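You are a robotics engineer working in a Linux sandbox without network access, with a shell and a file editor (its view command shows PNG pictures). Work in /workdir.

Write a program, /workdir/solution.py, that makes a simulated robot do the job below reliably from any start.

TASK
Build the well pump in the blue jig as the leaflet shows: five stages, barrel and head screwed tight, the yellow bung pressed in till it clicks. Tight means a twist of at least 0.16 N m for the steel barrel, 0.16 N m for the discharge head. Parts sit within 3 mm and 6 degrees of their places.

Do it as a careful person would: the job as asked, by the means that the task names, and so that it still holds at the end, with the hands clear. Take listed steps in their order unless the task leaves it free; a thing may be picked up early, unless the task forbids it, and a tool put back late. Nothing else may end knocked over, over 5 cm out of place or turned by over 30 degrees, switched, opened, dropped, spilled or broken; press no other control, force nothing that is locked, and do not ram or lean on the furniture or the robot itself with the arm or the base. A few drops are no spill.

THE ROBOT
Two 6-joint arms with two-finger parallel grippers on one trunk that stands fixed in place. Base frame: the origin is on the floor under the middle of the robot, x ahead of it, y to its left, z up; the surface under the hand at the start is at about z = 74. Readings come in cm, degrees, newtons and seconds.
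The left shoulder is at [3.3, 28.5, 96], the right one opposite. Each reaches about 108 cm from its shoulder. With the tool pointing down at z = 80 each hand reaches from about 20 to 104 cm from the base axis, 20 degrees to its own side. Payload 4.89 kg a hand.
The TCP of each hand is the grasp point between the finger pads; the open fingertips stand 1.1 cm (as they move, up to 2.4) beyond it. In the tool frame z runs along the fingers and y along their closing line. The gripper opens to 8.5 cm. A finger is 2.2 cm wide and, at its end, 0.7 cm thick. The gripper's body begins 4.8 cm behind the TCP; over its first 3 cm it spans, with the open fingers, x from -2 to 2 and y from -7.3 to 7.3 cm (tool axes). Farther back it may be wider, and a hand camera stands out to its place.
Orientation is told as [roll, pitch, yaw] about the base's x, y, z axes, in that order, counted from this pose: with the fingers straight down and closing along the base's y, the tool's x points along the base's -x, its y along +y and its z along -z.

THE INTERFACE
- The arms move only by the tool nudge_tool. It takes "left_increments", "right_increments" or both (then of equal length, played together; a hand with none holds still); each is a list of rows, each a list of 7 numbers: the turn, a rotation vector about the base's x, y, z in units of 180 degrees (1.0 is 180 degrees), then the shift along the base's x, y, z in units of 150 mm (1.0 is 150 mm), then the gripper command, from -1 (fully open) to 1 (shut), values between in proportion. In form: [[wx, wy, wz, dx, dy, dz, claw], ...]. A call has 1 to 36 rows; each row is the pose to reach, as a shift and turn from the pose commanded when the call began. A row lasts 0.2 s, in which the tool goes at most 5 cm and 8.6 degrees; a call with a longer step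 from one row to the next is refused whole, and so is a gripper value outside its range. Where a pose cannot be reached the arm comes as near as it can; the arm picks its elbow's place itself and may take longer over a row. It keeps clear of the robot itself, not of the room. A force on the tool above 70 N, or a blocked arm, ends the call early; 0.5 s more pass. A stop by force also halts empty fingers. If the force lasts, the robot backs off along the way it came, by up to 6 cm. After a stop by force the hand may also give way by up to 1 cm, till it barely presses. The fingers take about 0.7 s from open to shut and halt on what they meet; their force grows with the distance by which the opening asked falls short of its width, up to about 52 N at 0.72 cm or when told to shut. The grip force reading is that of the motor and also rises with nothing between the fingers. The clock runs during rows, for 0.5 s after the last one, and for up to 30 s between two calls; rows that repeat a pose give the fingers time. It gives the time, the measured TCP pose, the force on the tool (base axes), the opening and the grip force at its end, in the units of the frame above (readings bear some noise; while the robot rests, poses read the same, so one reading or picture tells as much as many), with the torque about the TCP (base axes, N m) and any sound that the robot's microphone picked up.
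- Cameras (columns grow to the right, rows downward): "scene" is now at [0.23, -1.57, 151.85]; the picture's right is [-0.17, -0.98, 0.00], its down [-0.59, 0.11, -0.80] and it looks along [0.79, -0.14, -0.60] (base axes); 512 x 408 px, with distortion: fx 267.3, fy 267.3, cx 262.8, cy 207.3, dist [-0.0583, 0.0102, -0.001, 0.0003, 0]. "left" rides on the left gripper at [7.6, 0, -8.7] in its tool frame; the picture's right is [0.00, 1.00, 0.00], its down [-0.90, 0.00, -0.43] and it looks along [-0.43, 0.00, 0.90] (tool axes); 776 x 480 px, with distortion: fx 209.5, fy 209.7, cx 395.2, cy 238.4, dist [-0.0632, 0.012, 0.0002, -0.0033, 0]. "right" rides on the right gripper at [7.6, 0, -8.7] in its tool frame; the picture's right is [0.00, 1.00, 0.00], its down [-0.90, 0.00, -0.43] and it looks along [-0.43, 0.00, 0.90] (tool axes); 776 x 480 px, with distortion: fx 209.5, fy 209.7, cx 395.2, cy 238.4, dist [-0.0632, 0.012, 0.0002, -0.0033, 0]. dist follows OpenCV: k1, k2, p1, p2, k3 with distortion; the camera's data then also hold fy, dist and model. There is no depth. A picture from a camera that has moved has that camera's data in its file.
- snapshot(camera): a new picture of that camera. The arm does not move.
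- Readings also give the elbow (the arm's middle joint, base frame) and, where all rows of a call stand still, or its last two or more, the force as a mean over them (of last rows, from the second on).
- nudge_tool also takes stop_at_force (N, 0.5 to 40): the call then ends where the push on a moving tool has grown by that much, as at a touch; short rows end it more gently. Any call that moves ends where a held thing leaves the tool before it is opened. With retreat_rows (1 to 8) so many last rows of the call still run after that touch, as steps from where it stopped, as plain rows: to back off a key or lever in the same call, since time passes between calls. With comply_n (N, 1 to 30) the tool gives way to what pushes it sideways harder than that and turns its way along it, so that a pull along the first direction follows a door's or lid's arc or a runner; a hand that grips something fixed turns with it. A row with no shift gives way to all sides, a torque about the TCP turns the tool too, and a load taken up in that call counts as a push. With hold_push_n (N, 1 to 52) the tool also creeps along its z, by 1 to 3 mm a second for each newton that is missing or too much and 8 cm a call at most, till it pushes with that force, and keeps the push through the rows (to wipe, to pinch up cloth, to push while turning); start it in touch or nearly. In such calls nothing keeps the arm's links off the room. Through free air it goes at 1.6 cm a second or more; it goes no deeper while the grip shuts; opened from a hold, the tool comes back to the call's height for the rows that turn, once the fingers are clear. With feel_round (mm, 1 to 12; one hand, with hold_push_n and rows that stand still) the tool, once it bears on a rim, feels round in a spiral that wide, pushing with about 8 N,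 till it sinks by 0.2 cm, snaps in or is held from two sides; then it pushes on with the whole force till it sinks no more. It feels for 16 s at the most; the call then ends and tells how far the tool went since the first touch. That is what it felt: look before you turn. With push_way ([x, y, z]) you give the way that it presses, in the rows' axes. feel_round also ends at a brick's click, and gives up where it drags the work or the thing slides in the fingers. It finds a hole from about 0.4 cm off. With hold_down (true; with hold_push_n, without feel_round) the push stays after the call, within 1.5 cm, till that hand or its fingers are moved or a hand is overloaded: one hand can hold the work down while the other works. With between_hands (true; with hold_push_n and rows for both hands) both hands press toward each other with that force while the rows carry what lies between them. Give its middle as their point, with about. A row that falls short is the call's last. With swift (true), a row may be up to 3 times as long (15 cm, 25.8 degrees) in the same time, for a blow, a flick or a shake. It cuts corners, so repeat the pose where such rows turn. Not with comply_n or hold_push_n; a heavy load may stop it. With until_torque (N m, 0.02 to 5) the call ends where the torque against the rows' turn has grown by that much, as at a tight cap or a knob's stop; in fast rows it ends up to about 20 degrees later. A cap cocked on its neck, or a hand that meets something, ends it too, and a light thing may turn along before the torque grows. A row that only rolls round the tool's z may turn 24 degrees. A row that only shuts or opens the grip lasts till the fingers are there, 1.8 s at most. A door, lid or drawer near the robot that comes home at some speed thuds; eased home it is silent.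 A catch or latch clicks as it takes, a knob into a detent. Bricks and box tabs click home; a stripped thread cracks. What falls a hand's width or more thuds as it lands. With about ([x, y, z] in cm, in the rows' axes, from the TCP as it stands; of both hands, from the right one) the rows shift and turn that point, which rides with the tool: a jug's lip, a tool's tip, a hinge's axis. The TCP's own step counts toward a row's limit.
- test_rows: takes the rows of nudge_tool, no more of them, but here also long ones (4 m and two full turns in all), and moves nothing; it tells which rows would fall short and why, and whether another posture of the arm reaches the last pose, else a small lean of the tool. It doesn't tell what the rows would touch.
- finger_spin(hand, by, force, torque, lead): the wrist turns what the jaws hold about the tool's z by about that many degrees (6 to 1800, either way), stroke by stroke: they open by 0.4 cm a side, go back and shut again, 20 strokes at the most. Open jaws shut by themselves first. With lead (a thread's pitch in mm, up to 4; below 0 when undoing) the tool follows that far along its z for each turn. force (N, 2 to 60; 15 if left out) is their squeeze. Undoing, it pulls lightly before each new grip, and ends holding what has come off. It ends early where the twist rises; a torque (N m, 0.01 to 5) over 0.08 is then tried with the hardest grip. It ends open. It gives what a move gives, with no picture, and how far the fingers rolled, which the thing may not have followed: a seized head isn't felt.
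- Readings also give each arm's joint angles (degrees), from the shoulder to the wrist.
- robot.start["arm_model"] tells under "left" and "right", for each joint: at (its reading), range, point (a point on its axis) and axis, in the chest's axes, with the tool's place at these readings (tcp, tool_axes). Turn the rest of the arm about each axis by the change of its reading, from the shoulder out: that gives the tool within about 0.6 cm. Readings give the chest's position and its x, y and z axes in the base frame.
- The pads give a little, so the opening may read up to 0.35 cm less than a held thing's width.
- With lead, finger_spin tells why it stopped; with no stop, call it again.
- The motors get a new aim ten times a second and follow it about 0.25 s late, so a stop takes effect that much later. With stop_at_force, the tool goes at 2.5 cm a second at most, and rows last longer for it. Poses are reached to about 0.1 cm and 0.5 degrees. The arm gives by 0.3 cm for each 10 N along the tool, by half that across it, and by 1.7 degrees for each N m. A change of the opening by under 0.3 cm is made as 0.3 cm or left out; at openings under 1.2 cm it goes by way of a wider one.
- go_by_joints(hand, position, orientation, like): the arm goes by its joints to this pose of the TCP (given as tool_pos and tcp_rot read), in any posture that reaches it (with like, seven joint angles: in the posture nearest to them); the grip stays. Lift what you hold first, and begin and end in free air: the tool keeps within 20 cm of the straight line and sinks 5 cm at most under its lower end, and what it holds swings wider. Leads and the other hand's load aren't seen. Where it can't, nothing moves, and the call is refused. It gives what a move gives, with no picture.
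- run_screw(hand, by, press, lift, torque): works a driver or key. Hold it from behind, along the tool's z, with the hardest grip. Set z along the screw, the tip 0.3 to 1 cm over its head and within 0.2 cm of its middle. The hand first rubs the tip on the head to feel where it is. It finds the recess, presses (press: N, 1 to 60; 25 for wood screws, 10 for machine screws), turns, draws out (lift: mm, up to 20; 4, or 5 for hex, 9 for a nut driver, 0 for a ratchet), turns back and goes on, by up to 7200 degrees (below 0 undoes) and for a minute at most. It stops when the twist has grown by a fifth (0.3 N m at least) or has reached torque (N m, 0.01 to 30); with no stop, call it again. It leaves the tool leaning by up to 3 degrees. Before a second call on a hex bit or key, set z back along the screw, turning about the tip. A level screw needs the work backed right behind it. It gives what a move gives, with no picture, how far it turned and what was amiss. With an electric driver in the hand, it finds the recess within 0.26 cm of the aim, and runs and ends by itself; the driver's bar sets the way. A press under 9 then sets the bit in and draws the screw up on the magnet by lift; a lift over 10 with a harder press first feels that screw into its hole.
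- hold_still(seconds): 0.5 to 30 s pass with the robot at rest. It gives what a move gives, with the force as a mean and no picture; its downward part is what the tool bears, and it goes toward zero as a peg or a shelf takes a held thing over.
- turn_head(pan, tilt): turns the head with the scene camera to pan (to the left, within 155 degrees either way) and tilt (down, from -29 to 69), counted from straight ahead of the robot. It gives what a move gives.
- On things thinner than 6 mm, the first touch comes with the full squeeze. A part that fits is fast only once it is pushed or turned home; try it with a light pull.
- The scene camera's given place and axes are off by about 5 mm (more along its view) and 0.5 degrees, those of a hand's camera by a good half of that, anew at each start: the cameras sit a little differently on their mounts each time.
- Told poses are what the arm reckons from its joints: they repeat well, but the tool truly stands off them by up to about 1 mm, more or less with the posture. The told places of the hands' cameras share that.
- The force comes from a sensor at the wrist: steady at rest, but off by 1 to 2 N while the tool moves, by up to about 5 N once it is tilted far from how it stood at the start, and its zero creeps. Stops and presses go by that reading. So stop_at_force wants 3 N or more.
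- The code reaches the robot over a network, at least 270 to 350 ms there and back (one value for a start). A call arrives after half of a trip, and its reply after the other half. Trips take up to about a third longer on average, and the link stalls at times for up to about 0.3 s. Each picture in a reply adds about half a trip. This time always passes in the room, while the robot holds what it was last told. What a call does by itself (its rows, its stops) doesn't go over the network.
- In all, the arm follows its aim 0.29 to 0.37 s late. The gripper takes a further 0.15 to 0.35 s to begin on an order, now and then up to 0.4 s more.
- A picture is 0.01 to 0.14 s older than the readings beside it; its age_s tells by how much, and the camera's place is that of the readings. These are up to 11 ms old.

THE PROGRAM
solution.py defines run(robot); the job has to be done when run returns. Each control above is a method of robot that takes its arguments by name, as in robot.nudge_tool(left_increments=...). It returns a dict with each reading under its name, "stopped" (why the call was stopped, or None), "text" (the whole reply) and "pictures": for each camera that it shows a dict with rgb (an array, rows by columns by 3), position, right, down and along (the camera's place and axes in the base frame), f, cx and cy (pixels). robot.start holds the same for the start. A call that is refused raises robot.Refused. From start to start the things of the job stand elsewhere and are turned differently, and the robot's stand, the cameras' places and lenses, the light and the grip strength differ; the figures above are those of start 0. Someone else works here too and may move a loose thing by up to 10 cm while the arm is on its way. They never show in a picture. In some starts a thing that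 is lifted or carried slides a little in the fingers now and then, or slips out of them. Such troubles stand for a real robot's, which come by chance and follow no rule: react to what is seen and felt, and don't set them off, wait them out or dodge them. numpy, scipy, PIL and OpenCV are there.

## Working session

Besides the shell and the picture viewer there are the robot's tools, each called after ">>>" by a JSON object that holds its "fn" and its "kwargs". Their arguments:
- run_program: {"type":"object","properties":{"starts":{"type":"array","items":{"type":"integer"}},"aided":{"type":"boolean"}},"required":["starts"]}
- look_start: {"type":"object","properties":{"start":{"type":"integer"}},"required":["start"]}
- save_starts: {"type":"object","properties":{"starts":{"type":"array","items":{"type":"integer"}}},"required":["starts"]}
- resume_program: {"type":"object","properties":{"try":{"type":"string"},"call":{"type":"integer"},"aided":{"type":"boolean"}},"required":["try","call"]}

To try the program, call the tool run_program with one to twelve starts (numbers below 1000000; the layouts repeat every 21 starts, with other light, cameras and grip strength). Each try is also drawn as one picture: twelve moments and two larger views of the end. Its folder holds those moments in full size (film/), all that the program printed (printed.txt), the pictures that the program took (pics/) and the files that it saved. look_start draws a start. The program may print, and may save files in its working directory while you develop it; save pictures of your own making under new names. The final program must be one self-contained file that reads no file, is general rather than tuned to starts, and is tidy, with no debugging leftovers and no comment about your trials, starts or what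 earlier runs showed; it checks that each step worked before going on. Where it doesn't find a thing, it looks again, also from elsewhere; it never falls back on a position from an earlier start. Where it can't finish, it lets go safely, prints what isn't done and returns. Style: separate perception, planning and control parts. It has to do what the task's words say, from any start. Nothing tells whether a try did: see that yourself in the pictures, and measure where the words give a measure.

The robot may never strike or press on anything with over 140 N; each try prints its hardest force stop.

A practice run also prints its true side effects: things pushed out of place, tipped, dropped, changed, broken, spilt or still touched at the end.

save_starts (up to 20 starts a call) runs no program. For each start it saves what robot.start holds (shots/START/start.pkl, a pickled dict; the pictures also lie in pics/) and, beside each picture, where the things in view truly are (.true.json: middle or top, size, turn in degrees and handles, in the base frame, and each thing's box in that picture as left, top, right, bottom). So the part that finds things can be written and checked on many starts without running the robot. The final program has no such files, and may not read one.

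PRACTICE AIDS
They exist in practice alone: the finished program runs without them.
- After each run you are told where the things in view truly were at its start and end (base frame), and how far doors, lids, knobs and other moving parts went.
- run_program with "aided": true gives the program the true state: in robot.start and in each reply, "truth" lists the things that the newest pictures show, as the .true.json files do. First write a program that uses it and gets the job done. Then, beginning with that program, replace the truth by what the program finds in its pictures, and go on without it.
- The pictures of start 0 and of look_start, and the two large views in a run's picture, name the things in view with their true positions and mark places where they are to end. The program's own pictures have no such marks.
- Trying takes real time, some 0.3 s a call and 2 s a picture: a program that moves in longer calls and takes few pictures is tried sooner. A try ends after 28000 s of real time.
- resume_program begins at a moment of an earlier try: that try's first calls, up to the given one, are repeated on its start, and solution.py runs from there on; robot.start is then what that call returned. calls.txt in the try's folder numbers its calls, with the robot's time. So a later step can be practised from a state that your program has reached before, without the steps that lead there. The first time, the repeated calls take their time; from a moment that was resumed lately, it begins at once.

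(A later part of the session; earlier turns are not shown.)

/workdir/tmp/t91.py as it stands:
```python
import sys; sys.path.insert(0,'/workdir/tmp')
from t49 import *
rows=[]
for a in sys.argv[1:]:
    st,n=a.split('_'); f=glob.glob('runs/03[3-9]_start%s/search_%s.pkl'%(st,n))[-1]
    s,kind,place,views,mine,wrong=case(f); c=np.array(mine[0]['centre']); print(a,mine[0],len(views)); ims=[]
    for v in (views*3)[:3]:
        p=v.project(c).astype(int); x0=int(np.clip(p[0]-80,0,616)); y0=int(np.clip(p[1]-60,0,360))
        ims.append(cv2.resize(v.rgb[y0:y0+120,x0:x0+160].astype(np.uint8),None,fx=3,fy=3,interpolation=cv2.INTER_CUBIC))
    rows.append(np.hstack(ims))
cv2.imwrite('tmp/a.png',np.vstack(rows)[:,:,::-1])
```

>>> {"fn": "run_program", "kwargs": {"starts": [147,148,149,150,151,152,153,154,155,156,157,158], "aided": true}}

```text
start 147: the program ran to its end; ended at 608 s after 309 calls; force stops 0; side effects: none; picture: runs/034_start147/film.png
truly, at the start (base frame, cm): suction housing middle [81.4, 21.5, 76.6], turned -124.0 degrees; strainer band middle [81.3, -25.9, 75.0], turned 156.0 degrees; pump shaft middle [94.5, 20.0, 81.4], turned -90.0 degrees; stage impeller middle [103.3, 24.0, 74.8], turned 178.0 degrees; stage diffuser middle [71.8, -13.0, 75.0], turned 26.0 degrees; stage impeller middle [87.4, 44.8, 74.8], turned -8.0 degrees; stage diffuser middle [66.6, -34.1, 75.0], turned -56.0 degrees; stage impeller middle [82.4, 33.4, 74.8], turned -172.0 degrees; stage diffuser middle [68.3, -46.3, 75.0], turned -163.0 degrees; stage impeller middle [91.2, -15.6, 74.8], turned 88.0 degrees; stage diffuser middle [68.8, -22.2, 75.0], turned -116.0 degrees; stage impeller middle [104.3, 34.7, 74.8], turned -39.0 degrees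; stage diffuser middle [79.0, -36.2, 75.0], turned -157.0 degrees; bronze bush middle [74.6, 11.4, 74.7], turned 11.0 degrees; valve seat middle [74.5, 2.5, 75.0], turned -2.0 degrees; valve poppet middle [72.8, 32.6, 74.9], turned -143.0 degrees
truly, at the end (base frame, cm): suction housing middle [86.0, -5.0, 77.6], turned -90.0 degrees; strainer band middle [86.1, -5.0, 77.6], turned 168.0 degrees; pump shaft middle [84.6, -0.2, 78.9], turned -117.0 degrees; stage impeller middle [103.3, 24.0, 74.8], turned 178.0 degrees; stage diffuser middle [71.8, -13.0, 75.0], turned 26.0 degrees; stage impeller middle [87.4, 44.8, 74.8], turned -8.0 degrees; stage diffuser middle [66.6, -34.1, 75.0], turned -56.0 degrees; stage impeller middle [82.4, 33.4, 74.8], turned -172.0 degrees; stage diffuser middle [68.3, -46.3, 75.0], turned -163.0 degrees; stage impeller middle [91.2, -15.6, 74.8], turned 88.0 degrees; stage diffuser middle [68.8, -22.2, 75.0], turned -116.0 degrees; stage impeller middle [104.3, 34.7, 74.8], turned -39.0 degrees; stage diffuser middle [79.0, -36.2, 75.0], turned -157.0 degrees; bronze bush middle [74.6, 11.4, 74.7], turned 11.0 degrees; valve seat middle [74.5, 2.5, 75.0], turned -2.0 degrees; valve poppet middle [72.8, 32.6, 74.9], turned -143.0 degrees
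Looking for a part: the pump shaft has slipped out of the fingers.
STOPPED 308 2 the pump shaft could not be taken up

start 148: the program ran to its end; ended at 540 s after 305 calls; force stops 0; side effects: none; picture: runs/034_start148/film.png
truly, at the start (base frame, cm): suction housing middle [88.2, -9.5, 76.6], turned 162.0 degrees; strainer band middle [77.8, -6.0, 75.0], turned -147.0 degrees; pump shaft middle [94.5, 30.0, 81.4], turned -90.0 degrees; stage impeller middle [72.1, 17.5, 74.8], turned -35.0 degrees; stage diffuser middle [68.1, -4.4, 75.0], turned -135.0 degrees; stage impeller middle [85.3, 22.4, 74.8], turned -180.0 degrees; stage diffuser middle [76.7, -19.3, 75.0], turned -57.0 degrees; stage impeller middle [80.7, 31.0, 74.8], turned -9.0 degrees; stage diffuser middle [85.7, -40.8, 75.0], turned -53.0 degrees; stage impeller middle [95.3, 48.1, 74.8], turned -29.0 degrees; stage diffuser middle [65.3, -18.2, 75.0], turned -158.0 degrees; stage impeller middle [90.1, 37.2, 74.8], turned -159.0 degrees; stage diffuser middle [70.2, -33.3, 75.0], turned 79.0 degrees; bronze bush middle [65.3, 24.4, 74.7], turned 164.0 degrees; valve seat middle [96.7, 19.4, 75.0], turned 52.0 degrees; valve poppet middle [103.9, 38.2, 74.9], turned 111.0 degrees
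truly, at the end (base frame, cm): suction housing middle [86.0, 5.0, 77.6], turned 180.0 degrees; strainer band middle [86.1, 5.0, 77.6], turned -150.0 degrees; pump shaft middle [86.0, 4.9, 83.2], turned -110.0 degrees; stage impeller middle [72.1, 17.5, 74.8], turned -35.0 degrees; stage diffuser middle [65.5, -5.8, 75.0], turned -136.0 degrees; stage impeller middle [85.3, 22.4, 74.8], turned -180.0 degrees; stage diffuser middle [76.7, -19.3, 75.0], turned -57.0 degrees; stage impeller middle [80.7, 31.0, 74.8], turned -9.0 degrees; stage diffuser middle [85.7, -40.8, 75.0], turned -53.0 degrees; stage impeller middle [95.3, 48.1, 74.8], turned -29.0 degrees; stage diffuser middle [65.3, -18.2, 75.0], turned -158.0 degrees; stage impeller middle [90.1, 37.2, 74.8], turned -159.0 degrees; stage diffuser middle [70.2, -33.3, 75.0], turned 79.0 degrees; bronze bush middle [65.3, 24.4, 74.7], turned 164.0 degrees; valve seat middle [96.7, 19.4, 75.0], turned 52.0 degrees; valve poppet middle [103.9, 38.2, 74.9], turned 111.0 degrees
Looking for a part: the pump shaft has slipped out of the fingers.
BUILT

start 149: the program ran to its end; ended at 441 s after 237 calls; force stops 0; side effects: none; picture: runs/034_start149/film.png
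truly, at the start (base frame, cm): suction housing middle [88.6, 15.7, 76.6], turned -175.0 degrees; strainer band middle [75.3, 3.6, 75.0], turned -91.0 degrees; pump shaft middle [94.5, 25.0, 81.4], turned -90.0 degrees; stage impeller middle [77.0, 12.4, 74.8], turned -60.0 degrees; stage diffuser middle [86.7, -26.0, 75.0], turned -155.0 degrees; stage impeller middle [72.5, -3.9, 74.8], turned -180.0 degrees; stage diffuser middle [72.4, -39.7, 75.0], turned -24.0 degrees; stage impeller middle [94.8, 40.2, 74.8], turned 85.0 degrees; stage diffuser middle [77.7, -21.3, 75.0], turned -92.0 degrees; stage impeller middle [72.5, 31.5, 74.8], turned 88.0 degrees; stage diffuser middle [89.8, -34.7, 75.0], turned 97.0 degrees; stage impeller middle [83.9, 48.1, 74.8], turned -74.0 degrees; stage diffuser middle [99.6, -25.6, 75.0], turned -85.0 degrees; bronze bush middle [97.9, 45.7, 74.7], turned -150.0 degrees; valve seat middle [83.9, 30.6, 75.0], turned -94.0 degrees; valve poppet middle [67.9, 21.4, 74.9], turned 80.0 degrees
truly, at the end (base frame, cm): suction housing middle [86.0, 0.0, 77.6], turned 180.0 degrees; strainer band middle [86.0, 0.0, 77.6], turned -106.0 degrees; pump shaft middle [103.8, 4.3, 74.8], turned 152.0 degrees; stage impeller middle [77.0, 12.4, 74.8], turned -60.0 degrees; stage diffuser middle [86.7, -26.0, 75.0], turned -155.0 degrees; stage impeller middle [72.5, -3.9, 74.8], turned -180.0 degrees; stage diffuser middle [72.4, -39.7, 75.0], turned -24.0 degrees; stage impeller middle [94.8, 40.2, 74.8], turned 85.0 degrees; stage diffuser middle [77.7, -21.3, 75.0], turned -92.0 degrees; stage impeller middle [72.5, 31.5, 74.8], turned 88.0 degrees; stage diffuser middle [89.8, -34.7, 75.0], turned 97.0 degrees; stage impeller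 middle [83.9, 48.1, 74.8], turned -74.0 degrees; stage diffuser middle [99.6, -25.6, 75.0], turned -85.0 degrees; valve seat middle [83.9, 30.6, 75.0], turned -94.0 degrees; valve poppet middle [67.9, 21.4, 74.9], turned 80.0 degrees; valve spring middle [101.5, 14.0, 74.8], turned -36.0 degrees
Looking for a part: the pump shaft has slipped out of the fingers.
STOPPED 235 2 no way to take the pump shaft

start 150: the program ran to its end; ended at 524 s after 285 calls; force stops 0; side effects: none; picture: runs/034_start150/film.png
truly, at the start (base frame, cm): suction housing middle [78.8, 18.3, 76.6], turned 82.0 degrees; strainer band middle [97.6, -11.5, 75.0], turned 82.0 degrees; pump shaft middle [94.5, 25.0, 81.4], turned -90.0 degrees; stage impeller middle [65.2, -10.2, 74.8], turned -12.0 degrees; stage diffuser middle [84.0, -27.4, 75.0], turned 18.0 degrees; stage impeller middle [68.6, 37.1, 74.8], turned -124.0 degrees; stage diffuser middle [66.6, -37.3, 75.0], turned -45.0 degrees; stage impeller middle [75.8, 28.5, 74.8], turned 4.0 degrees; stage diffuser middle [67.3, 3.5, 75.0], turned 173.0 degrees; stage impeller middle [89.8, 19.8, 74.8], turned -88.0 degrees; stage diffuser middle [87.6, -37.0, 75.0], turned -122.0 degrees; stage impeller middle [78.1, 9.1, 74.8], turned 77.0 degrees; stage diffuser middle [68.0, -24.3, 75.0], turned 0.0 degrees; bronze bush middle [73.7, 2.8, 74.7], turned -105.0 degrees; valve seat middle [96.3, 12.4, 75.0], turned -10.0 degrees; valve poppet middle [88.6, 12.6, 74.9], turned 53.0 degrees
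truly, at the end (base frame, cm): suction housing middle [86.0, 0.0, 77.6], turned 90.0 degrees; strainer band middle [86.0, 0.0, 77.6], turned 83.0 degrees; pump shaft middle [86.0, -0.1, 83.2], turned 113.0 degrees; stage impeller middle [65.2, -10.2, 74.8], turned -12.0 degrees; stage diffuser middle [84.0, -27.4, 75.0], turned 18.0 degrees; stage impeller middle [68.6, 37.1, 74.8], turned -124.0 degrees; stage diffuser middle [66.6, -37.3, 75.0], turned -45.0 degrees; stage impeller middle [75.8, 28.5, 74.8], turned 4.0 degrees; stage diffuser middle [67.3, 3.5, 75.0], turned 173.0 degrees; stage impeller middle [89.8, 19.8, 74.8], turned -88.0 degrees; stage diffuser middle [87.6, -37.0, 75.0], turned -122.0 degrees; stage impeller middle [78.1, 9.1, 74.8], turned 77.0 degrees; stage diffuser middle [68.0, -24.3, 75.0], turned 0.0 degrees; bronze bush middle [73.7, 2.8, 74.7], turned -105.0 degrees; valve seat middle [96.3, 12.4, 75.0], turned -10.0 degrees; valve poppet middle [88.6, 12.6, 74.9], turned 53.0 degrees
Looking for a part: the pump shaft has slipped out of the fingers.
BUILT

start 151: the program ran to its end; ended at 488 s after 275 calls; force stops 0; side effects: none; picture: runs/034_start151/film.png
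truly, at the start (base frame, cm): suction housing middle [95.9, 4.3, 76.6], turned 89.0 degrees; strainer band middle [66.9, 8.8, 75.0], turned 39.0 degrees; pump shaft middle [94.5, 30.0, 81.4], turned -90.0 degrees; stage impeller middle [81.7, -12.3, 74.8], turned -103.0 degrees; stage diffuser middle [98.2, -39.8, 75.0], turned -161.0 degrees; stage impeller middle [85.1, 47.9, 74.8], turned 12.0 degrees; stage diffuser middle [72.5, -16.8, 75.0], turned -94.0 degrees; stage impeller middle [67.9, 28.5, 74.8], turned 23.0 degrees; stage diffuser middle [65.9, -41.5, 75.0], turned -41.0 degrees; stage impeller middle [81.0, 33.8, 74.8], turned -136.0 degrees; stage diffuser middle [66.8, -7.9, 75.0], turned -115.0 degrees; stage impeller middle [73.7, 44.8, 74.8], turned 144.0 degrees; stage diffuser middle [85.9, -24.8, 75.0], turned -37.0 degrees; bronze bush middle [77.5, 18.8, 74.7], turned -30.0 degrees; valve seat middle [85.0, 21.8, 75.0], turned -31.0 degrees; valve poppet middle [95.0, 15.9, 74.9], turned -32.0 degrees
truly, at the end (base frame, cm): suction housing middle [86.0, 5.0, 77.6], turned 90.0 degrees; strainer band middle [86.0, 4.9, 77.6], turned 43.0 degrees; pump shaft middle [86.0, 5.0, 83.2], turned -126.0 degrees; stage impeller middle [81.7, -12.3, 74.8], turned -103.0 degrees; stage diffuser middle [98.2, -39.8, 75.0], turned -161.0 degrees; stage impeller middle [85.1, 47.9, 74.8], turned 12.0 degrees; stage diffuser middle [72.5, -16.8, 75.0], turned -94.0 degrees; stage impeller middle [67.9, 28.5, 74.8], turned 23.0 degrees; stage diffuser middle [65.9, -41.5, 75.0], turned -41.0 degrees; stage impeller middle [81.0, 33.8, 74.8], turned -136.0 degrees; stage diffuser middle [66.8, -7.9, 75.0], turned -115.0 degrees; stage impeller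 middle [73.7, 44.8, 74.8], turned 144.0 degrees; stage diffuser middle [85.9, -24.8, 75.0], turned -37.0 degrees; bronze bush middle [77.5, 20.5, 74.7], turned -76.0 degrees; valve seat middle [85.0, 21.8, 75.0], turned -31.0 degrees; valve poppet middle [95.0, 15.9, 74.9], turned -32.0 degrees
Looking for a part: the pump shaft has slipped out of the fingers.
BUILT

start 152: the program ran to its end; ended at 528 s after 291 calls; force stops 0; side effects: none; picture: runs/034_start152/film.png
truly, at the start (base frame, cm): suction housing middle [96.2, 37.0, 76.6], turned 7.0 degrees; strainer band middle [68.1, -9.2, 75.0], turned 67.0 degrees; pump shaft middle [94.5, 25.0, 81.4], turned -90.0 degrees; stage impeller middle [74.6, -0.3, 74.8], turned -101.0 degrees; stage diffuser middle [96.0, -2.9, 75.0], turned -116.0 degrees; stage impeller middle [104.4, 29.9, 74.8], turned 98.0 degrees; stage diffuser middle [105.2, -25.3, 75.0], turned 137.0 degrees; stage impeller middle [76.2, 10.1, 74.8], turned -27.0 degrees; stage diffuser middle [83.4, -13.2, 75.0], turned -28.0 degrees; stage impeller middle [85.3, 33.5, 74.8], turned 95.0 degrees; stage diffuser middle [66.1, 2.4, 75.0], turned -77.0 degrees; stage impeller middle [66.6, 30.0, 74.8], turned 21.0 degrees; stage diffuser middle [92.4, -31.3, 75.0], turned 77.0 degrees; bronze bush middle [69.6, 37.4, 74.7], turned -92.0 degrees; valve seat middle [87.6, 17.7, 75.0], turned 105.0 degrees; valve poppet middle [65.4, 44.6, 74.9], turned -160.0 degrees
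truly, at the end (base frame, cm): suction housing middle [86.0, 0.0, 77.6], turned 0.0 degrees; strainer band middle [86.1, 0.1, 77.6], turned 57.0 degrees; pump shaft middle [86.1, 0.1, 83.2], turned -112.0 degrees; stage impeller middle [74.6, -0.3, 74.8], turned -101.0 degrees; stage diffuser middle [96.0, -2.9, 75.0], turned -116.0 degrees; stage impeller middle [104.4, 29.9, 74.8], turned 98.0 degrees; stage diffuser middle [105.2, -25.3, 75.0], turned 137.0 degrees; stage impeller middle [76.2, 10.1, 74.8], turned -27.0 degrees; stage diffuser middle [83.4, -13.2, 75.0], turned -28.0 degrees; stage impeller middle [85.3, 33.5, 74.8], turned 95.0 degrees; stage diffuser middle [66.1, 2.4, 75.0], turned -77.0 degrees; stage impeller middle [66.6, 30.0, 74.8], turned 21.0 degrees; stage diffuser middle [92.4, -31.3, 75.0], turned 77.0 degrees; valve seat middle [87.6, 17.7, 75.0], turned 105.0 degrees; valve poppet middle [65.4, 44.6, 74.9], turned -160.0 degrees; steel barrel middle [78.8, -44.1, 77.0], turned 10.0 degrees
work 1 0.95>0.93
Looking for a part: the pump shaft has slipped out of the fingers.
BUILT

start 153: the program ran to its end; ended at 429 s after 241 calls; force stops 0; side effects: none; picture: runs/034_start153/film.png
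truly, at the start (base frame, cm): suction housing middle [90.1, 1.5, 76.6], turned 17.0 degrees; strainer band middle [78.1, -26.9, 75.0], turned 140.0 degrees; pump shaft middle [94.5, 15.0, 81.4], turned -90.0 degrees; stage impeller middle [75.4, 25.5, 74.8], turned 161.0 degrees; stage diffuser middle [67.3, -22.5, 75.0], turned 113.0 degrees; stage impeller middle [85.1, 24.3, 74.8], turned 147.0 degrees; stage diffuser middle [89.9, -29.8, 75.0], turned -41.0 degrees; stage impeller middle [97.7, 33.5, 74.8], turned 164.0 degrees; stage diffuser middle [100.7, -30.4, 75.0], turned -94.0 degrees; stage impeller middle [84.2, 36.3, 74.8], turned 37.0 degrees; stage diffuser middle [71.3, -40.3, 75.0], turned 115.0 degrees; stage impeller middle [70.8, 9.8, 74.8], turned -79.0 degrees; stage diffuser middle [94.9, -47.9, 75.0], turned 120.0 degrees; bronze bush middle [79.9, 1.6, 74.7], turned 48.0 degrees; valve seat middle [95.5, -19.5, 75.0], turned 102.0 degrees; valve poppet middle [78.4, 7.3, 74.9], turned 174.0 degrees
truly, at the end (base frame, cm): suction housing middle [86.0, -10.0, 77.6], turned 0.0 degrees; strainer band middle [86.1, -10.0, 77.6], turned 149.0 degrees; pump shaft middle [86.0, -9.9, 83.2], turned -118.0 degrees; stage impeller middle [75.4, 25.5, 74.8], turned 161.0 degrees; stage diffuser middle [67.3, -22.5, 75.0], turned 113.0 degrees; stage impeller middle [85.1, 24.3, 74.8], turned 147.0 degrees; stage diffuser middle [89.9, -29.8, 75.0], turned -41.0 degrees; stage impeller middle [97.7, 33.5, 74.8], turned 164.0 degrees; stage diffuser middle [100.7, -30.4, 75.0], turned -94.0 degrees; stage impeller middle [84.2, 36.3, 74.8], turned 37.0 degrees; stage diffuser middle [71.3, -40.3, 75.0], turned 115.0 degrees; stage impeller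 middle [70.8, 9.8, 74.8], turned -79.0 degrees; stage diffuser middle [94.9, -47.9, 75.0], turned 120.0 degrees; bronze bush middle [79.9, 1.6, 74.7], turned 48.0 degrees; valve seat middle [95.5, -19.5, 75.0], turned 102.0 degrees; valve poppet middle [78.4, 7.3, 74.9], turned 174.0 degrees
Looking for a part: the pump shaft has slipped out of the fingers.
BUILT

start 154: the program ran to its end; ended at 498 s after 276 calls; force stops 0; side effects: none; picture: runs/034_start154/film.png
truly, at the start (base frame, cm): suction housing middle [85.1, -12.2, 76.6], turned -7.0 degrees; strainer band middle [76.5, -17.6, 75.0], turned -80.0 degrees; pump shaft middle [94.5, 25.0, 81.4], turned -90.0 degrees; stage impeller middle [80.7, 18.5, 74.8], turned 4.0 degrees; stage diffuser middle [97.0, -4.7, 75.0], turned 111.0 degrees; stage impeller middle [88.7, 36.4, 74.8], turned 4.0 degrees; stage diffuser middle [98.6, -22.7, 75.0], turned 66.0 degrees; stage impeller middle [111.2, 26.7, 74.8], turned 64.0 degrees; stage diffuser middle [73.4, -0.3, 75.0], turned -140.0 degrees; stage impeller middle [72.5, 33.8, 74.8], turned 113.0 degrees; stage diffuser middle [73.4, -36.6, 75.0], turned -98.0 degrees; stage impeller middle [81.1, 29.6, 74.8], turned -157.0 degrees; stage diffuser middle [77.8, -27.8, 75.0], turned -176.0 degrees; bronze bush middle [66.2, 41.1, 74.7], turned -179.0 degrees; valve seat middle [66.8, 10.5, 75.0], turned -141.0 degrees; valve poppet middle [93.8, 42.7, 74.9], turned -100.0 degrees
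truly, at the end (base frame, cm): suction housing middle [86.0, 0.0, 77.6], turned -1.0 degrees; strainer band middle [86.0, 0.0, 77.6], turned -135.0 degrees; pump shaft middle [83.0, -0.7, 80.4], turned -117.0 degrees; stage impeller middle [80.7, 18.5, 74.8], turned 4.0 degrees; stage diffuser middle [97.0, -4.7, 75.0], turned 111.0 degrees; stage impeller middle [88.7, 36.4, 74.8], turned 4.0 degrees; stage diffuser middle [98.6, -22.7, 75.0], turned 66.0 degrees; stage impeller middle [111.2, 26.7, 74.8], turned 64.0 degrees; stage diffuser middle [73.4, -0.3, 75.0], turned -140.0 degrees; stage impeller middle [72.5, 33.8, 74.8], turned 113.0 degrees; stage diffuser middle [73.4, -36.6, 75.0], turned -98.0 degrees; stage impeller middle [81.1, 29.6, 74.8], turned -157.0 degrees; stage diffuser middle [77.8, -27.8, 75.0], turned -176.0 degrees; valve seat middle [66.8, 10.5, 75.0], turned -141.0 degrees; valve poppet middle [93.8, 42.7, 74.9], turned -100.0 degrees; valve spring middle [71.1, 47.6, 74.8], turned -116.0 degrees
Looking for a part: the pump shaft has slipped out of the fingers.
STOPPED 275 2 the pump shaft was not found

start 155: the program ran to its end; ended at 516 s after 283 calls; force stops 0; side effects: none; picture: runs/034_start155/film.png
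truly, at the start (base frame, cm): suction housing middle [76.1, 17.6, 76.6], turned 8.0 degrees; strainer band middle [101.6, -36.3, 75.0], turned -179.0 degrees; pump shaft middle [94.5, 30.0, 81.4], turned -90.0 degrees; stage impeller middle [66.4, 16.2, 74.8], turned 42.0 degrees; stage diffuser middle [68.3, -10.5, 75.0], turned -171.0 degrees; stage impeller middle [76.2, 25.4, 74.8], turned 85.0 degrees; stage diffuser middle [94.2, -9.7, 75.0], turned -115.0 degrees; stage impeller middle [65.8, 44.8, 74.8], turned 123.0 degrees; stage diffuser middle [78.9, -30.0, 75.0], turned -99.0 degrees; stage impeller middle [64.8, 24.7, 74.8], turned 73.0 degrees; stage diffuser middle [67.4, -31.1, 75.0], turned 127.0 degrees; stage impeller middle [91.7, 52.1, 74.8], turned 38.0 degrees; stage diffuser middle [92.1, -31.4, 75.0], turned 26.0 degrees; bronze bush middle [89.8, 35.8, 74.7], turned -48.0 degrees; valve seat middle [99.2, 16.1, 75.0], turned 136.0 degrees; valve poppet middle [78.7, 43.9, 74.9], turned 86.0 degrees
truly, at the end (base frame, cm): suction housing middle [86.0, 5.0, 77.6], turned 0.0 degrees; strainer band middle [86.0, 4.9, 77.6], turned -160.0 degrees; pump shaft middle [86.1, 4.9, 83.2], turned 116.0 degrees; stage impeller middle [66.4, 16.2, 74.8], turned 42.0 degrees; stage diffuser middle [68.3, -10.5, 75.0], turned -171.0 degrees; stage impeller middle [76.3, 34.4, 74.8], turned 81.0 degrees; stage diffuser middle [94.2, -9.7, 75.0], turned -115.0 degrees; stage impeller middle [65.8, 44.8, 74.8], turned 123.0 degrees; stage diffuser middle [78.9, -30.0, 75.0], turned -99.0 degrees; stage impeller middle [64.8, 24.7, 74.8], turned 73.0 degrees; stage diffuser middle [67.4, -31.1, 75.0], turned 127.0 degrees; stage impeller middle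 [91.7, 52.1, 74.8], turned 38.0 degrees; stage diffuser middle [92.1, -31.4, 75.0], turned 26.0 degrees; valve seat middle [99.2, 16.1, 75.0], turned 136.0 degrees; valve poppet middle [78.7, 43.9, 74.9], turned 86.0 degrees; valve spring middle [70.0, 52.4, 74.8], turned 93.0 degrees
Looking for a part: the pump shaft has slipped out of the fingers.
BUILT

start 156: the program ran to its end; ended at 429 s after 253 calls; force stops 0; side effects: none; picture: runs/034_start156/film.png
truly, at the start (base frame, cm): suction housing middle [96.1, 13.2, 76.6], turned 19.0 degrees; strainer band middle [70.7, 9.7, 75.0], turned 85.0 degrees; pump shaft middle [94.5, 25.0, 81.4], turned -90.0 degrees; stage impeller middle [99.0, -0.1, 74.8], turned -115.0 degrees; stage diffuser middle [68.8, -24.8, 75.0], turned 6.0 degrees; stage impeller middle [78.3, 47.4, 74.8], turned -63.0 degrees; stage diffuser middle [77.1, -24.1, 75.0], turned -102.0 degrees; stage impeller middle [83.5, 12.7, 74.8], turned -63.0 degrees; stage diffuser middle [74.7, -8.9, 75.0], turned -43.0 degrees; stage impeller middle [70.2, 17.2, 74.8], turned -106.0 degrees; stage diffuser middle [88.1, -53.0, 75.0], turned 149.0 degrees; stage impeller middle [86.4, 39.4, 74.8], turned -65.0 degrees; stage diffuser middle [83.9, -36.2, 75.0], turned 152.0 degrees; bronze bush middle [74.9, 28.0, 74.7], turned -134.0 degrees; valve seat middle [97.5, -16.7, 75.0], turned -63.0 degrees; valve poppet middle [84.4, 30.9, 74.9], turned -5.0 degrees
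truly, at the end (base frame, cm): suction housing middle [86.0, 0.0, 77.6], turned 0.0 degrees; strainer band middle [86.0, 0.0, 77.6], turned 84.0 degrees; pump shaft middle [86.0, 0.0, 83.2], turned -112.0 degrees; stage impeller middle [99.0, -0.1, 74.8], turned -115.0 degrees; stage diffuser middle [68.8, -24.8, 75.0], turned 6.0 degrees; stage impeller middle [78.3, 47.4, 74.8], turned -63.0 degrees; stage diffuser middle [77.1, -24.1, 75.0], turned -102.0 degrees; stage impeller middle [83.5, 12.7, 74.8], turned -63.0 degrees; stage diffuser middle [74.7, -8.9, 75.0], turned -43.0 degrees; stage impeller middle [70.2, 17.2, 74.8], turned -106.0 degrees; stage diffuser middle [88.1, -53.0, 75.0], turned 149.0 degrees; stage impeller middle [86.4, 39.4, 74.8], turned -65.0 degrees; stage diffuser middle [83.9, -36.2, 75.0], turned 152.0 degrees; valve seat middle [97.5, -16.7, 75.0], turned -63.0 degrees; valve poppet middle [84.4, 30.9, 74.9], turned -5.0 degrees; valve spring middle [78.5, 35.7, 74.8], turned 94.0 degrees
Looking for a part: the pump shaft has slipped out of the fingers.
BUILT

start 157: the program ran to its end; ended at 468 s after 249 calls; force stops 0; side effects: none; picture: runs/034_start157/film.png
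truly, at the start (base frame, cm): suction housing middle [82.4, 22.9, 76.6], turned -31.0 degrees; strainer band middle [80.3, -4.4, 75.0], turned 62.0 degrees; pump shaft middle [94.5, 30.0, 81.4], turned -90.0 degrees; stage impeller middle [91.4, -5.3, 74.8], turned -1.0 degrees; stage diffuser middle [74.1, 10.7, 75.0], turned -48.0 degrees; stage impeller middle [80.2, 43.8, 74.8], turned 167.0 degrees; stage diffuser middle [69.4, -2.6, 75.0], turned -83.0 degrees; stage impeller middle [70.0, 19.0, 74.8], turned 178.0 degrees; stage diffuser middle [95.8, -16.0, 75.0], turned -98.0 degrees; stage impeller middle [105.0, 31.6, 74.8], turned 11.0 degrees; stage diffuser middle [83.7, -31.4, 75.0], turned -20.0 degrees; stage impeller middle [84.5, 31.5, 74.8], turned -80.0 degrees; stage diffuser middle [69.3, -27.9, 75.0], turned -49.0 degrees; bronze bush middle [90.9, 14.1, 74.7], turned -74.0 degrees; valve seat middle [94.0, 41.2, 75.0], turned 95.0 degrees; valve poppet middle [74.5, 33.3, 74.9], turned 102.0 degrees
truly, at the end (base frame, cm): suction housing middle [86.0, 4.9, 77.6], turned 0.0 degrees; strainer band middle [86.1, 5.0, 77.6], turned 90.0 degrees; pump shaft middle [86.1, 4.9, 83.2], turned -171.0 degrees; stage impeller middle [91.4, -5.3, 74.8], turned -1.0 degrees; stage diffuser middle [74.1, 10.7, 75.0], turned -48.0 degrees; stage impeller middle [80.2, 43.8, 74.8], turned 167.0 degrees; stage diffuser middle [69.4, -2.6, 75.0], turned -83.0 degrees; stage impeller middle [70.0, 19.0, 74.8], turned 178.0 degrees; stage diffuser middle [95.8, -16.0, 75.0], turned -98.0 degrees; stage impeller middle [105.0, 31.6, 74.8], turned 11.0 degrees; stage diffuser middle [83.7, -31.4, 75.0], turned -20.0 degrees; stage impeller middle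 [84.5, 31.5, 74.8], turned -80.0 degrees; stage diffuser middle [69.3, -27.9, 75.0], turned -49.0 degrees; bronze bush middle [90.9, 14.1, 74.7], turned -74.0 degrees; valve seat middle [94.0, 41.2, 75.0], turned 95.0 degrees; valve poppet middle [74.5, 33.3, 74.9], turned 102.0 degrees
Looking for a part: the pump shaft has slipped out of the fingers.
BUILT

start 158: the program ran to its end; ended at 653 s after 351 calls; force stops 0; side effects: none; picture: runs/034_start158/film.png
truly, at the start (base frame, cm): suction housing middle [78.1, 16.5, 76.6], turned 163.0 degrees; strainer band middle [73.4, -43.3, 75.0], turned 0.0 degrees; pump shaft middle [94.5, 25.0, 81.4], turned -90.0 degrees; stage impeller middle [95.3, -11.4, 74.8], turned 101.0 degrees; stage diffuser middle [95.4, 2.1, 75.0], turned -123.0 degrees; stage impeller middle [67.9, 15.2, 74.8], turned -161.0 degrees; stage diffuser middle [75.1, 3.4, 75.0], turned 178.0 degrees; stage impeller middle [66.7, 28.4, 74.8], turned 104.0 degrees; stage diffuser middle [68.5, -8.0, 75.0], turned 65.0 degrees; stage impeller middle [83.9, 24.5, 74.8], turned -102.0 degrees; stage diffuser middle [82.8, -13.1, 75.0], turned 70.0 degrees; stage impeller middle [74.5, 32.8, 74.8], turned -70.0 degrees; stage diffuser middle [78.0, -22.4, 75.0], turned 47.0 degrees; bronze bush middle [75.5, 26.1, 74.7], turned 117.0 degrees; valve seat middle [66.8, 0.9, 75.0], turned -113.0 degrees; valve poppet middle [103.3, 32.4, 74.9], turned 176.0 degrees
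truly, at the end (base frame, cm): suction housing middle [86.0, 0.0, 77.6], turned 180.0 degrees; strainer band middle [86.0, -0.1, 77.6], turned 29.0 degrees; pump shaft middle [103.3, 6.6, 74.8], turned -173.0 degrees; stage impeller middle [95.3, -11.4, 74.8], turned 101.0 degrees; stage diffuser middle [88.0, 40.1, 75.0], turned -165.0 degrees; stage impeller middle [67.9, 15.2, 74.8], turned -161.0 degrees; stage diffuser middle [75.1, 3.4, 75.0], turned 178.0 degrees; stage impeller middle [66.7, 28.4, 74.8], turned 104.0 degrees; stage diffuser middle [68.5, -8.0, 75.0], turned 65.0 degrees; stage impeller middle [83.9, 24.5, 74.8], turned -102.0 degrees; stage diffuser middle [82.8, -13.1, 75.0], turned 70.0 degrees; stage impeller middle [74.5, 32.8, 74.8], turned -70.0 degrees; stage diffuser middle [78.0, -22.4, 75.0], turned 47.0 degrees; bronze bush middle [75.5, 26.1, 74.7], turned 117.0 degrees; valve seat middle [66.8, 0.9, 75.0], turned -113.0 degrees; valve poppet middle [103.3, 32.4, 74.9], turned 176.0 degrees
Looking for a part: the pump shaft has slipped out of the fingers.
STOPPED 350 2 the pump shaft was not found
```

```bash
cd /workdir && cp tmp/pump_030.py solution.py && for s in 147 148 149 154 158; do echo == $s; grep "INJECTED\|SEARCH\|TRACE\|PUT\|set_gap\|grip/feel" runs/034_start$s/log.txt | sed -n '/INJECTED/,$p' | cut -c1-230 | sed 's/F \[.*gap/gap/; s/off \[[^]]*\]//' | head -16; done
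```

```text
== 147
INJECTED pump shaft [83.59  1.61 78.2 ] tilt 35
179 t334 l do2/do/let_go/set_gap n1 tcp [85.18 -3.04 87.09] az 65  gap 3.48 0.0 
TRACE 2 190 True
198 t371 r fetch/take/grip/feel n19 tcp [85.44 -6.13 86.29] az 65  gap 3.48 0.0 
199 t373 r grip/shut/shut_on_flats/set_gap n1 tcp [85.43 -6.13 86.28] az 65  gap 0.0 47.5 
200 t375 r grip/shut/shut_on_flats/set_gap n1 tcp [85.43 -6.13 86.29] az 65  gap 3.48 0.0 
202 t378 r grip/shut/shut_on_flats/set_gap n1 tcp [85.85 -6.21 86.27] az 85  gap 0.0 47.2 
203 t380 r grip/shut/shut_on_flats/set_gap n1 tcp [85.85 -6.21 86.27] az 85  gap 3.48 0.1 
205 t384 r grip/shut/shut_on_flats/set_gap n1 tcp [85.13 -5.94 86.32] az 45  gap 0.0 47.2 
206 t386 r grip/shut/shut_on_flats/set_gap n1 tcp [85.13 -5.94 86.32] az 45  gap 3.48 0.0 
208 t390 r grip/shut/shut_on_flats/set_gap n1 tcp [85.57 -6.22 86.25] az 74  gap 0.0 47.5 
209 t392 r fetch/take/grip/set_gap n1 tcp [85.57 -6.23 86.25] az 74  gap 3.48 0.2 
218 t415 l fetch/take/grip/feel n19 tcp [85.59 -4.11 86.27] az -70  gap 3.48 0.1 
219 t417 l grip/shut/shut_on_flats/set_gap n1 tcp [85.59 -4.1  86.27] az -70  gap 0.0 47.4 
220 t419 l grip/shut/shut_on_flats/set_gap n1 tcp [85.59 -4.1  86.27] az -70  gap 3.48 0.1 
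222 t423 l grip/shut/shut_on_flats/set_gap n1 tcp [85.31 -4.33 86.32] az -51  gap 0.0 47.6 
== 148
INJECTED pump shaft [80.76  8.35 77.9 ] tilt 25
178 t320 l do2/do/let_go/set_gap n1 tcp [84.15  7.48 87.39] az -106  gap 3.48 0.1 
SEARCH 188 pump shaft r20 3s [('pump shaft', [74.3, -14.3, 74.7], 92, 7, 0.84, 'T')] gone [] [([74.7, -14.0, 74.8], 93.0, 93, 73.1)]
SEARCH 200 pump shaft r9 3s [('diffuser', [65.6, -5.8, 75.0], 0, -150, 0.46, 'S'), ('pump shaft', [74.5, -14.2, 74.7], 92, 7, 0.86, 'T')] gone ['diffuser'] [([74.7, -14.0, 74.8], 93.0, 93, 73.1)]
TRACE 2 200 True
208 t374 r bring_out/take/grip/feel n7 tcp [ 72.81 -14.39  76.72] az -173  gap 4.16 0.2 
209 t377 r take/grip/shut/set_gap n1 tcp [ 72.81 -14.4   76.73] az -173  gap 2.0 58.5 
215 t391 r put2/put_down/let_go/set_gap n1 tcp [ 87.01 -13.68  79.1 ] az 60  gap 4.47 0.1 
SEARCH 226 pump shaft r20 2s [('pump shaft', [87.8, -12.2, 81.0], 0, -14, 0.69, 'S')] gone [] [([87.9, -12.2, 81.0], -169.0, 0, 74.0)]
SEARCH 236 pump shaft r9 1s [('pump shaft', [87.9, -12.2, 81.0], 0, 32, 0.72, 'S')] gone [] [([87.9, -12.2, 81.0], -169.0, 0, 74.0)]
PUT pump shaft lean 50 [(array([ 87.87, -12.19,  81.  ]), 0)]
246 t442 r fetch/take/grip/feel n19 tcp [ 87.38 -13.01  84.06] az 60  gap 3.48 0.0 
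247 t444 r grip/shut/shut_on_flats/set_gap n1 tcp [ 87.39 -13.02  84.08] az 60  gap 1.04 58.7 
248 t446 r grip/shut/shut_on_flats/set_gap n1 tcp [ 87.39 -13.02  84.08] az 60  gap 3.51 0.0 
250 t449 r grip/shut/shut_on_flats/set_gap n1 tcp [ 87.72 -13.15  84.09] az 80  gap 1.17 58.3 
251 t451 r grip/shut/shut_on_flats/set_gap n1 tcp [ 87.72 -13.15  84.09] az 80  gap 3.51 0.0 
== 149
INJECTED pump shaft [87.41  7.26 77.99] tilt 40
178 t325 l do2/do/let_go/set_gap n1 tcp [85.    1.89 86.26] az 9  gap 3.48 0.0 
SEARCH 188 pump shaft r20 7s [('pump shaft', [105.3, -11.6, 74.7], 92, 73, 0.58, 'T')] gone ['steel barrel'] [([103.8, 4.3, 74.8], 152.0, 93, 73.0)]
SEARCH 200 pump shaft r9 3s [('pump shaft', [102.0, -16.2, 76.5], 93, -123, 0.5, 'T')] gone [] [([103.8, 4.3, 74.8], 152.0, 93, 73.0)]
TRACE 2 200 True
207 t384 r bring_out/take/grip/feel n8 tcp [101.47 -16.96  78.08] az 57  gap 4.25 0.2 
208 t386 r take/grip/shut/set_gap n1 tcp [101.48 -16.95  78.06] az 57  gap 0.33 57.9 
209 t387 r bring_out/take/grip/set_gap n1 tcp [101.48 -16.95  78.06] az 57  gap 4.2 0.0 
SEARCH 220 pump shaft r20 5s [('steel barrel', [103.5, -8.5, 77.0], 90, 60, 0.87, 'S'), ('pump shaft', [103.9, 4.7, 74.7], 92, -113, 0.66, 'T')] gone [] [([103.8, 4.3, 74.8], 152.0, 93, 73.0)]
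SEARCH 235 pump shaft r9 3s [('pump shaft', [103.9, 4.4, 74.7], 92, -114, 0.7, 'T')] gone [] [([103.8, 4.3, 74.8], 152.0, 93, 73.0)]
== 154
INJECTED pump shaft [80.11  1.04 77.58] tilt 30
179 t325 l do2/do/let_go/set_gap n1 tcp [84.71  2.19 86.5 ] az -111  gap 3.47 0.0 
SEARCH 189 pump shaft r20 3s [] gone [] [([83.0, -0.7, 80.4], -117.0, 33, 73.8)]
TRACE 2 189 False
SEARCH 243 pump shaft r20 3s [] gone [] [([83.0, -0.7, 80.4], -117.0, 33, 73.8)]
SEARCH 255 pump shaft r20 2s [] gone [] [([83.0, -0.7, 80.4], -117.0, 33, 73.8)]
SEARCH 265 pump shaft r20 2s [] gone [] [([83.0, -0.7, 80.4], -117.0, 33, 73.8)]
SEARCH 275 pump shaft r20 2s [] gone [] [([83.0, -0.7, 80.4], -117.0, 33, 73.8)]
== 158
INJECTED pump shaft [85.31  6.01 77.91] tilt 20
211 t399 l do2/do/let_go/set_gap n1 tcp [85.03  3.43 87.69] az -46  gap 3.48 0.1 
SEARCH 221 pump shaft r20 3s [] gone [] [([103.3, 6.6, 74.8], -173.0, 93, 73.0)]
TRACE 2 221 False
SEARCH 275 pump shaft r20 3s [('pump shaft', [103.4, 6.7, 74.7], 92, -88, 0.33, 'T')] gone [] [([103.3, 6.6, 74.8], -173.0, 93, 73.0)]
SEARCH 288 pump shaft r9 2s [] gone [] [([103.3, 6.6, 74.8], -173.0, 93, 73.0)]
SEARCH 299 pump shaft r20 4s [('pump shaft', [103.3, 6.9, 74.7], 92, -87, 0.37, 'T')] gone [] [([103.3, 6.6, 74.8], -173.0, 93, 73.0)]
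SEARCH 311 pump shaft r9 2s [] gone [] [([103.3, 6.6, 74.8], -173.0, 93, 73.0)]
SEARCH 324 pump shaft r20 3s [('pump shaft', [103.4, 6.5, 74.7], 92, -87, 0.41, 'T')] gone [] [([103.3, 6.6, 74.8], -173.0, 93, 73.0)]
SEARCH 338 pump shaft r9 2s [] gone [] [([103.3, 6.6, 74.8], -173.0, 93, 73.0)]
SEARCH 350 pump shaft r20 2s [] gone [] [([103.3, 6.6, 74.8], -173.0, 93, 73.0)]
```

```bash
cd /workdir && ls runs/034_start147/search_* runs/034_start154/search_* runs/034_start149/search_* runs/034_start158/search_*; ls runs | tail -3; ls /tmp/bash_jobs.*/ | tail -2
```

```text
runs/034_start149/search_188.pkl
runs/034_start149/search_200.pkl
runs/034_start149/search_220.pkl
runs/034_start149/search_235.pkl
runs/034_start154/search_189.pkl
runs/034_start154/search_243.pkl
runs/034_start154/search_255.pkl
runs/034_start154/search_265.pkl
runs/034_start154/search_275.pkl
runs/034_start158/search_221.pkl
runs/034_start158/search_275.pkl
runs/034_start158/search_288.pkl
runs/034_start158/search_299.pkl
runs/034_start158/search_311.pkl
runs/034_start158/search_324.pkl
runs/034_start158/search_338.pkl
runs/034_start158/search_350.pkl
034_start156
034_start157
034_start158
c3ea6f2f0e50ls: cannot access 'runs/034_start147/search_*': No such file or directory
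```

```bash
cd /workdir && python3 tmp/t91.py 154_189 158_221 158_288 149_235
```

```text
154_189 {'name': 'pump shaft', 'centre': [83.0, -0.7, 80.4], 'size': [2.0, 2.0, 14.0], 'yaw': -117.0, 'tilt': 33, 'foot_top_z': [73.8, 87.0]} 3
158_221 {'name': 'pump shaft', 'centre': [103.3, 6.6, 74.8], 'size': [2.0, 2.0, 14.0], 'yaw': -173.0, 'tilt': 93, 'foot_top_z': [73.0, 76.6]} 3
158_288 {'name': 'pump shaft', 'centre': [103.3, 6.6, 74.8], 'size': [2.0, 2.0, 14.0], 'yaw': -173.0, 'tilt': 93, 'foot_top_z': [73.0, 76.6]} 3
149_235 {'name': 'pump shaft', 'centre': [103.8, 4.3, 74.8], 'size': [2.0, 2.0, 14.0], 'yaw': 152.0, 'tilt': 93, 'foot_top_z': [73.0, 76.6]} 3
```

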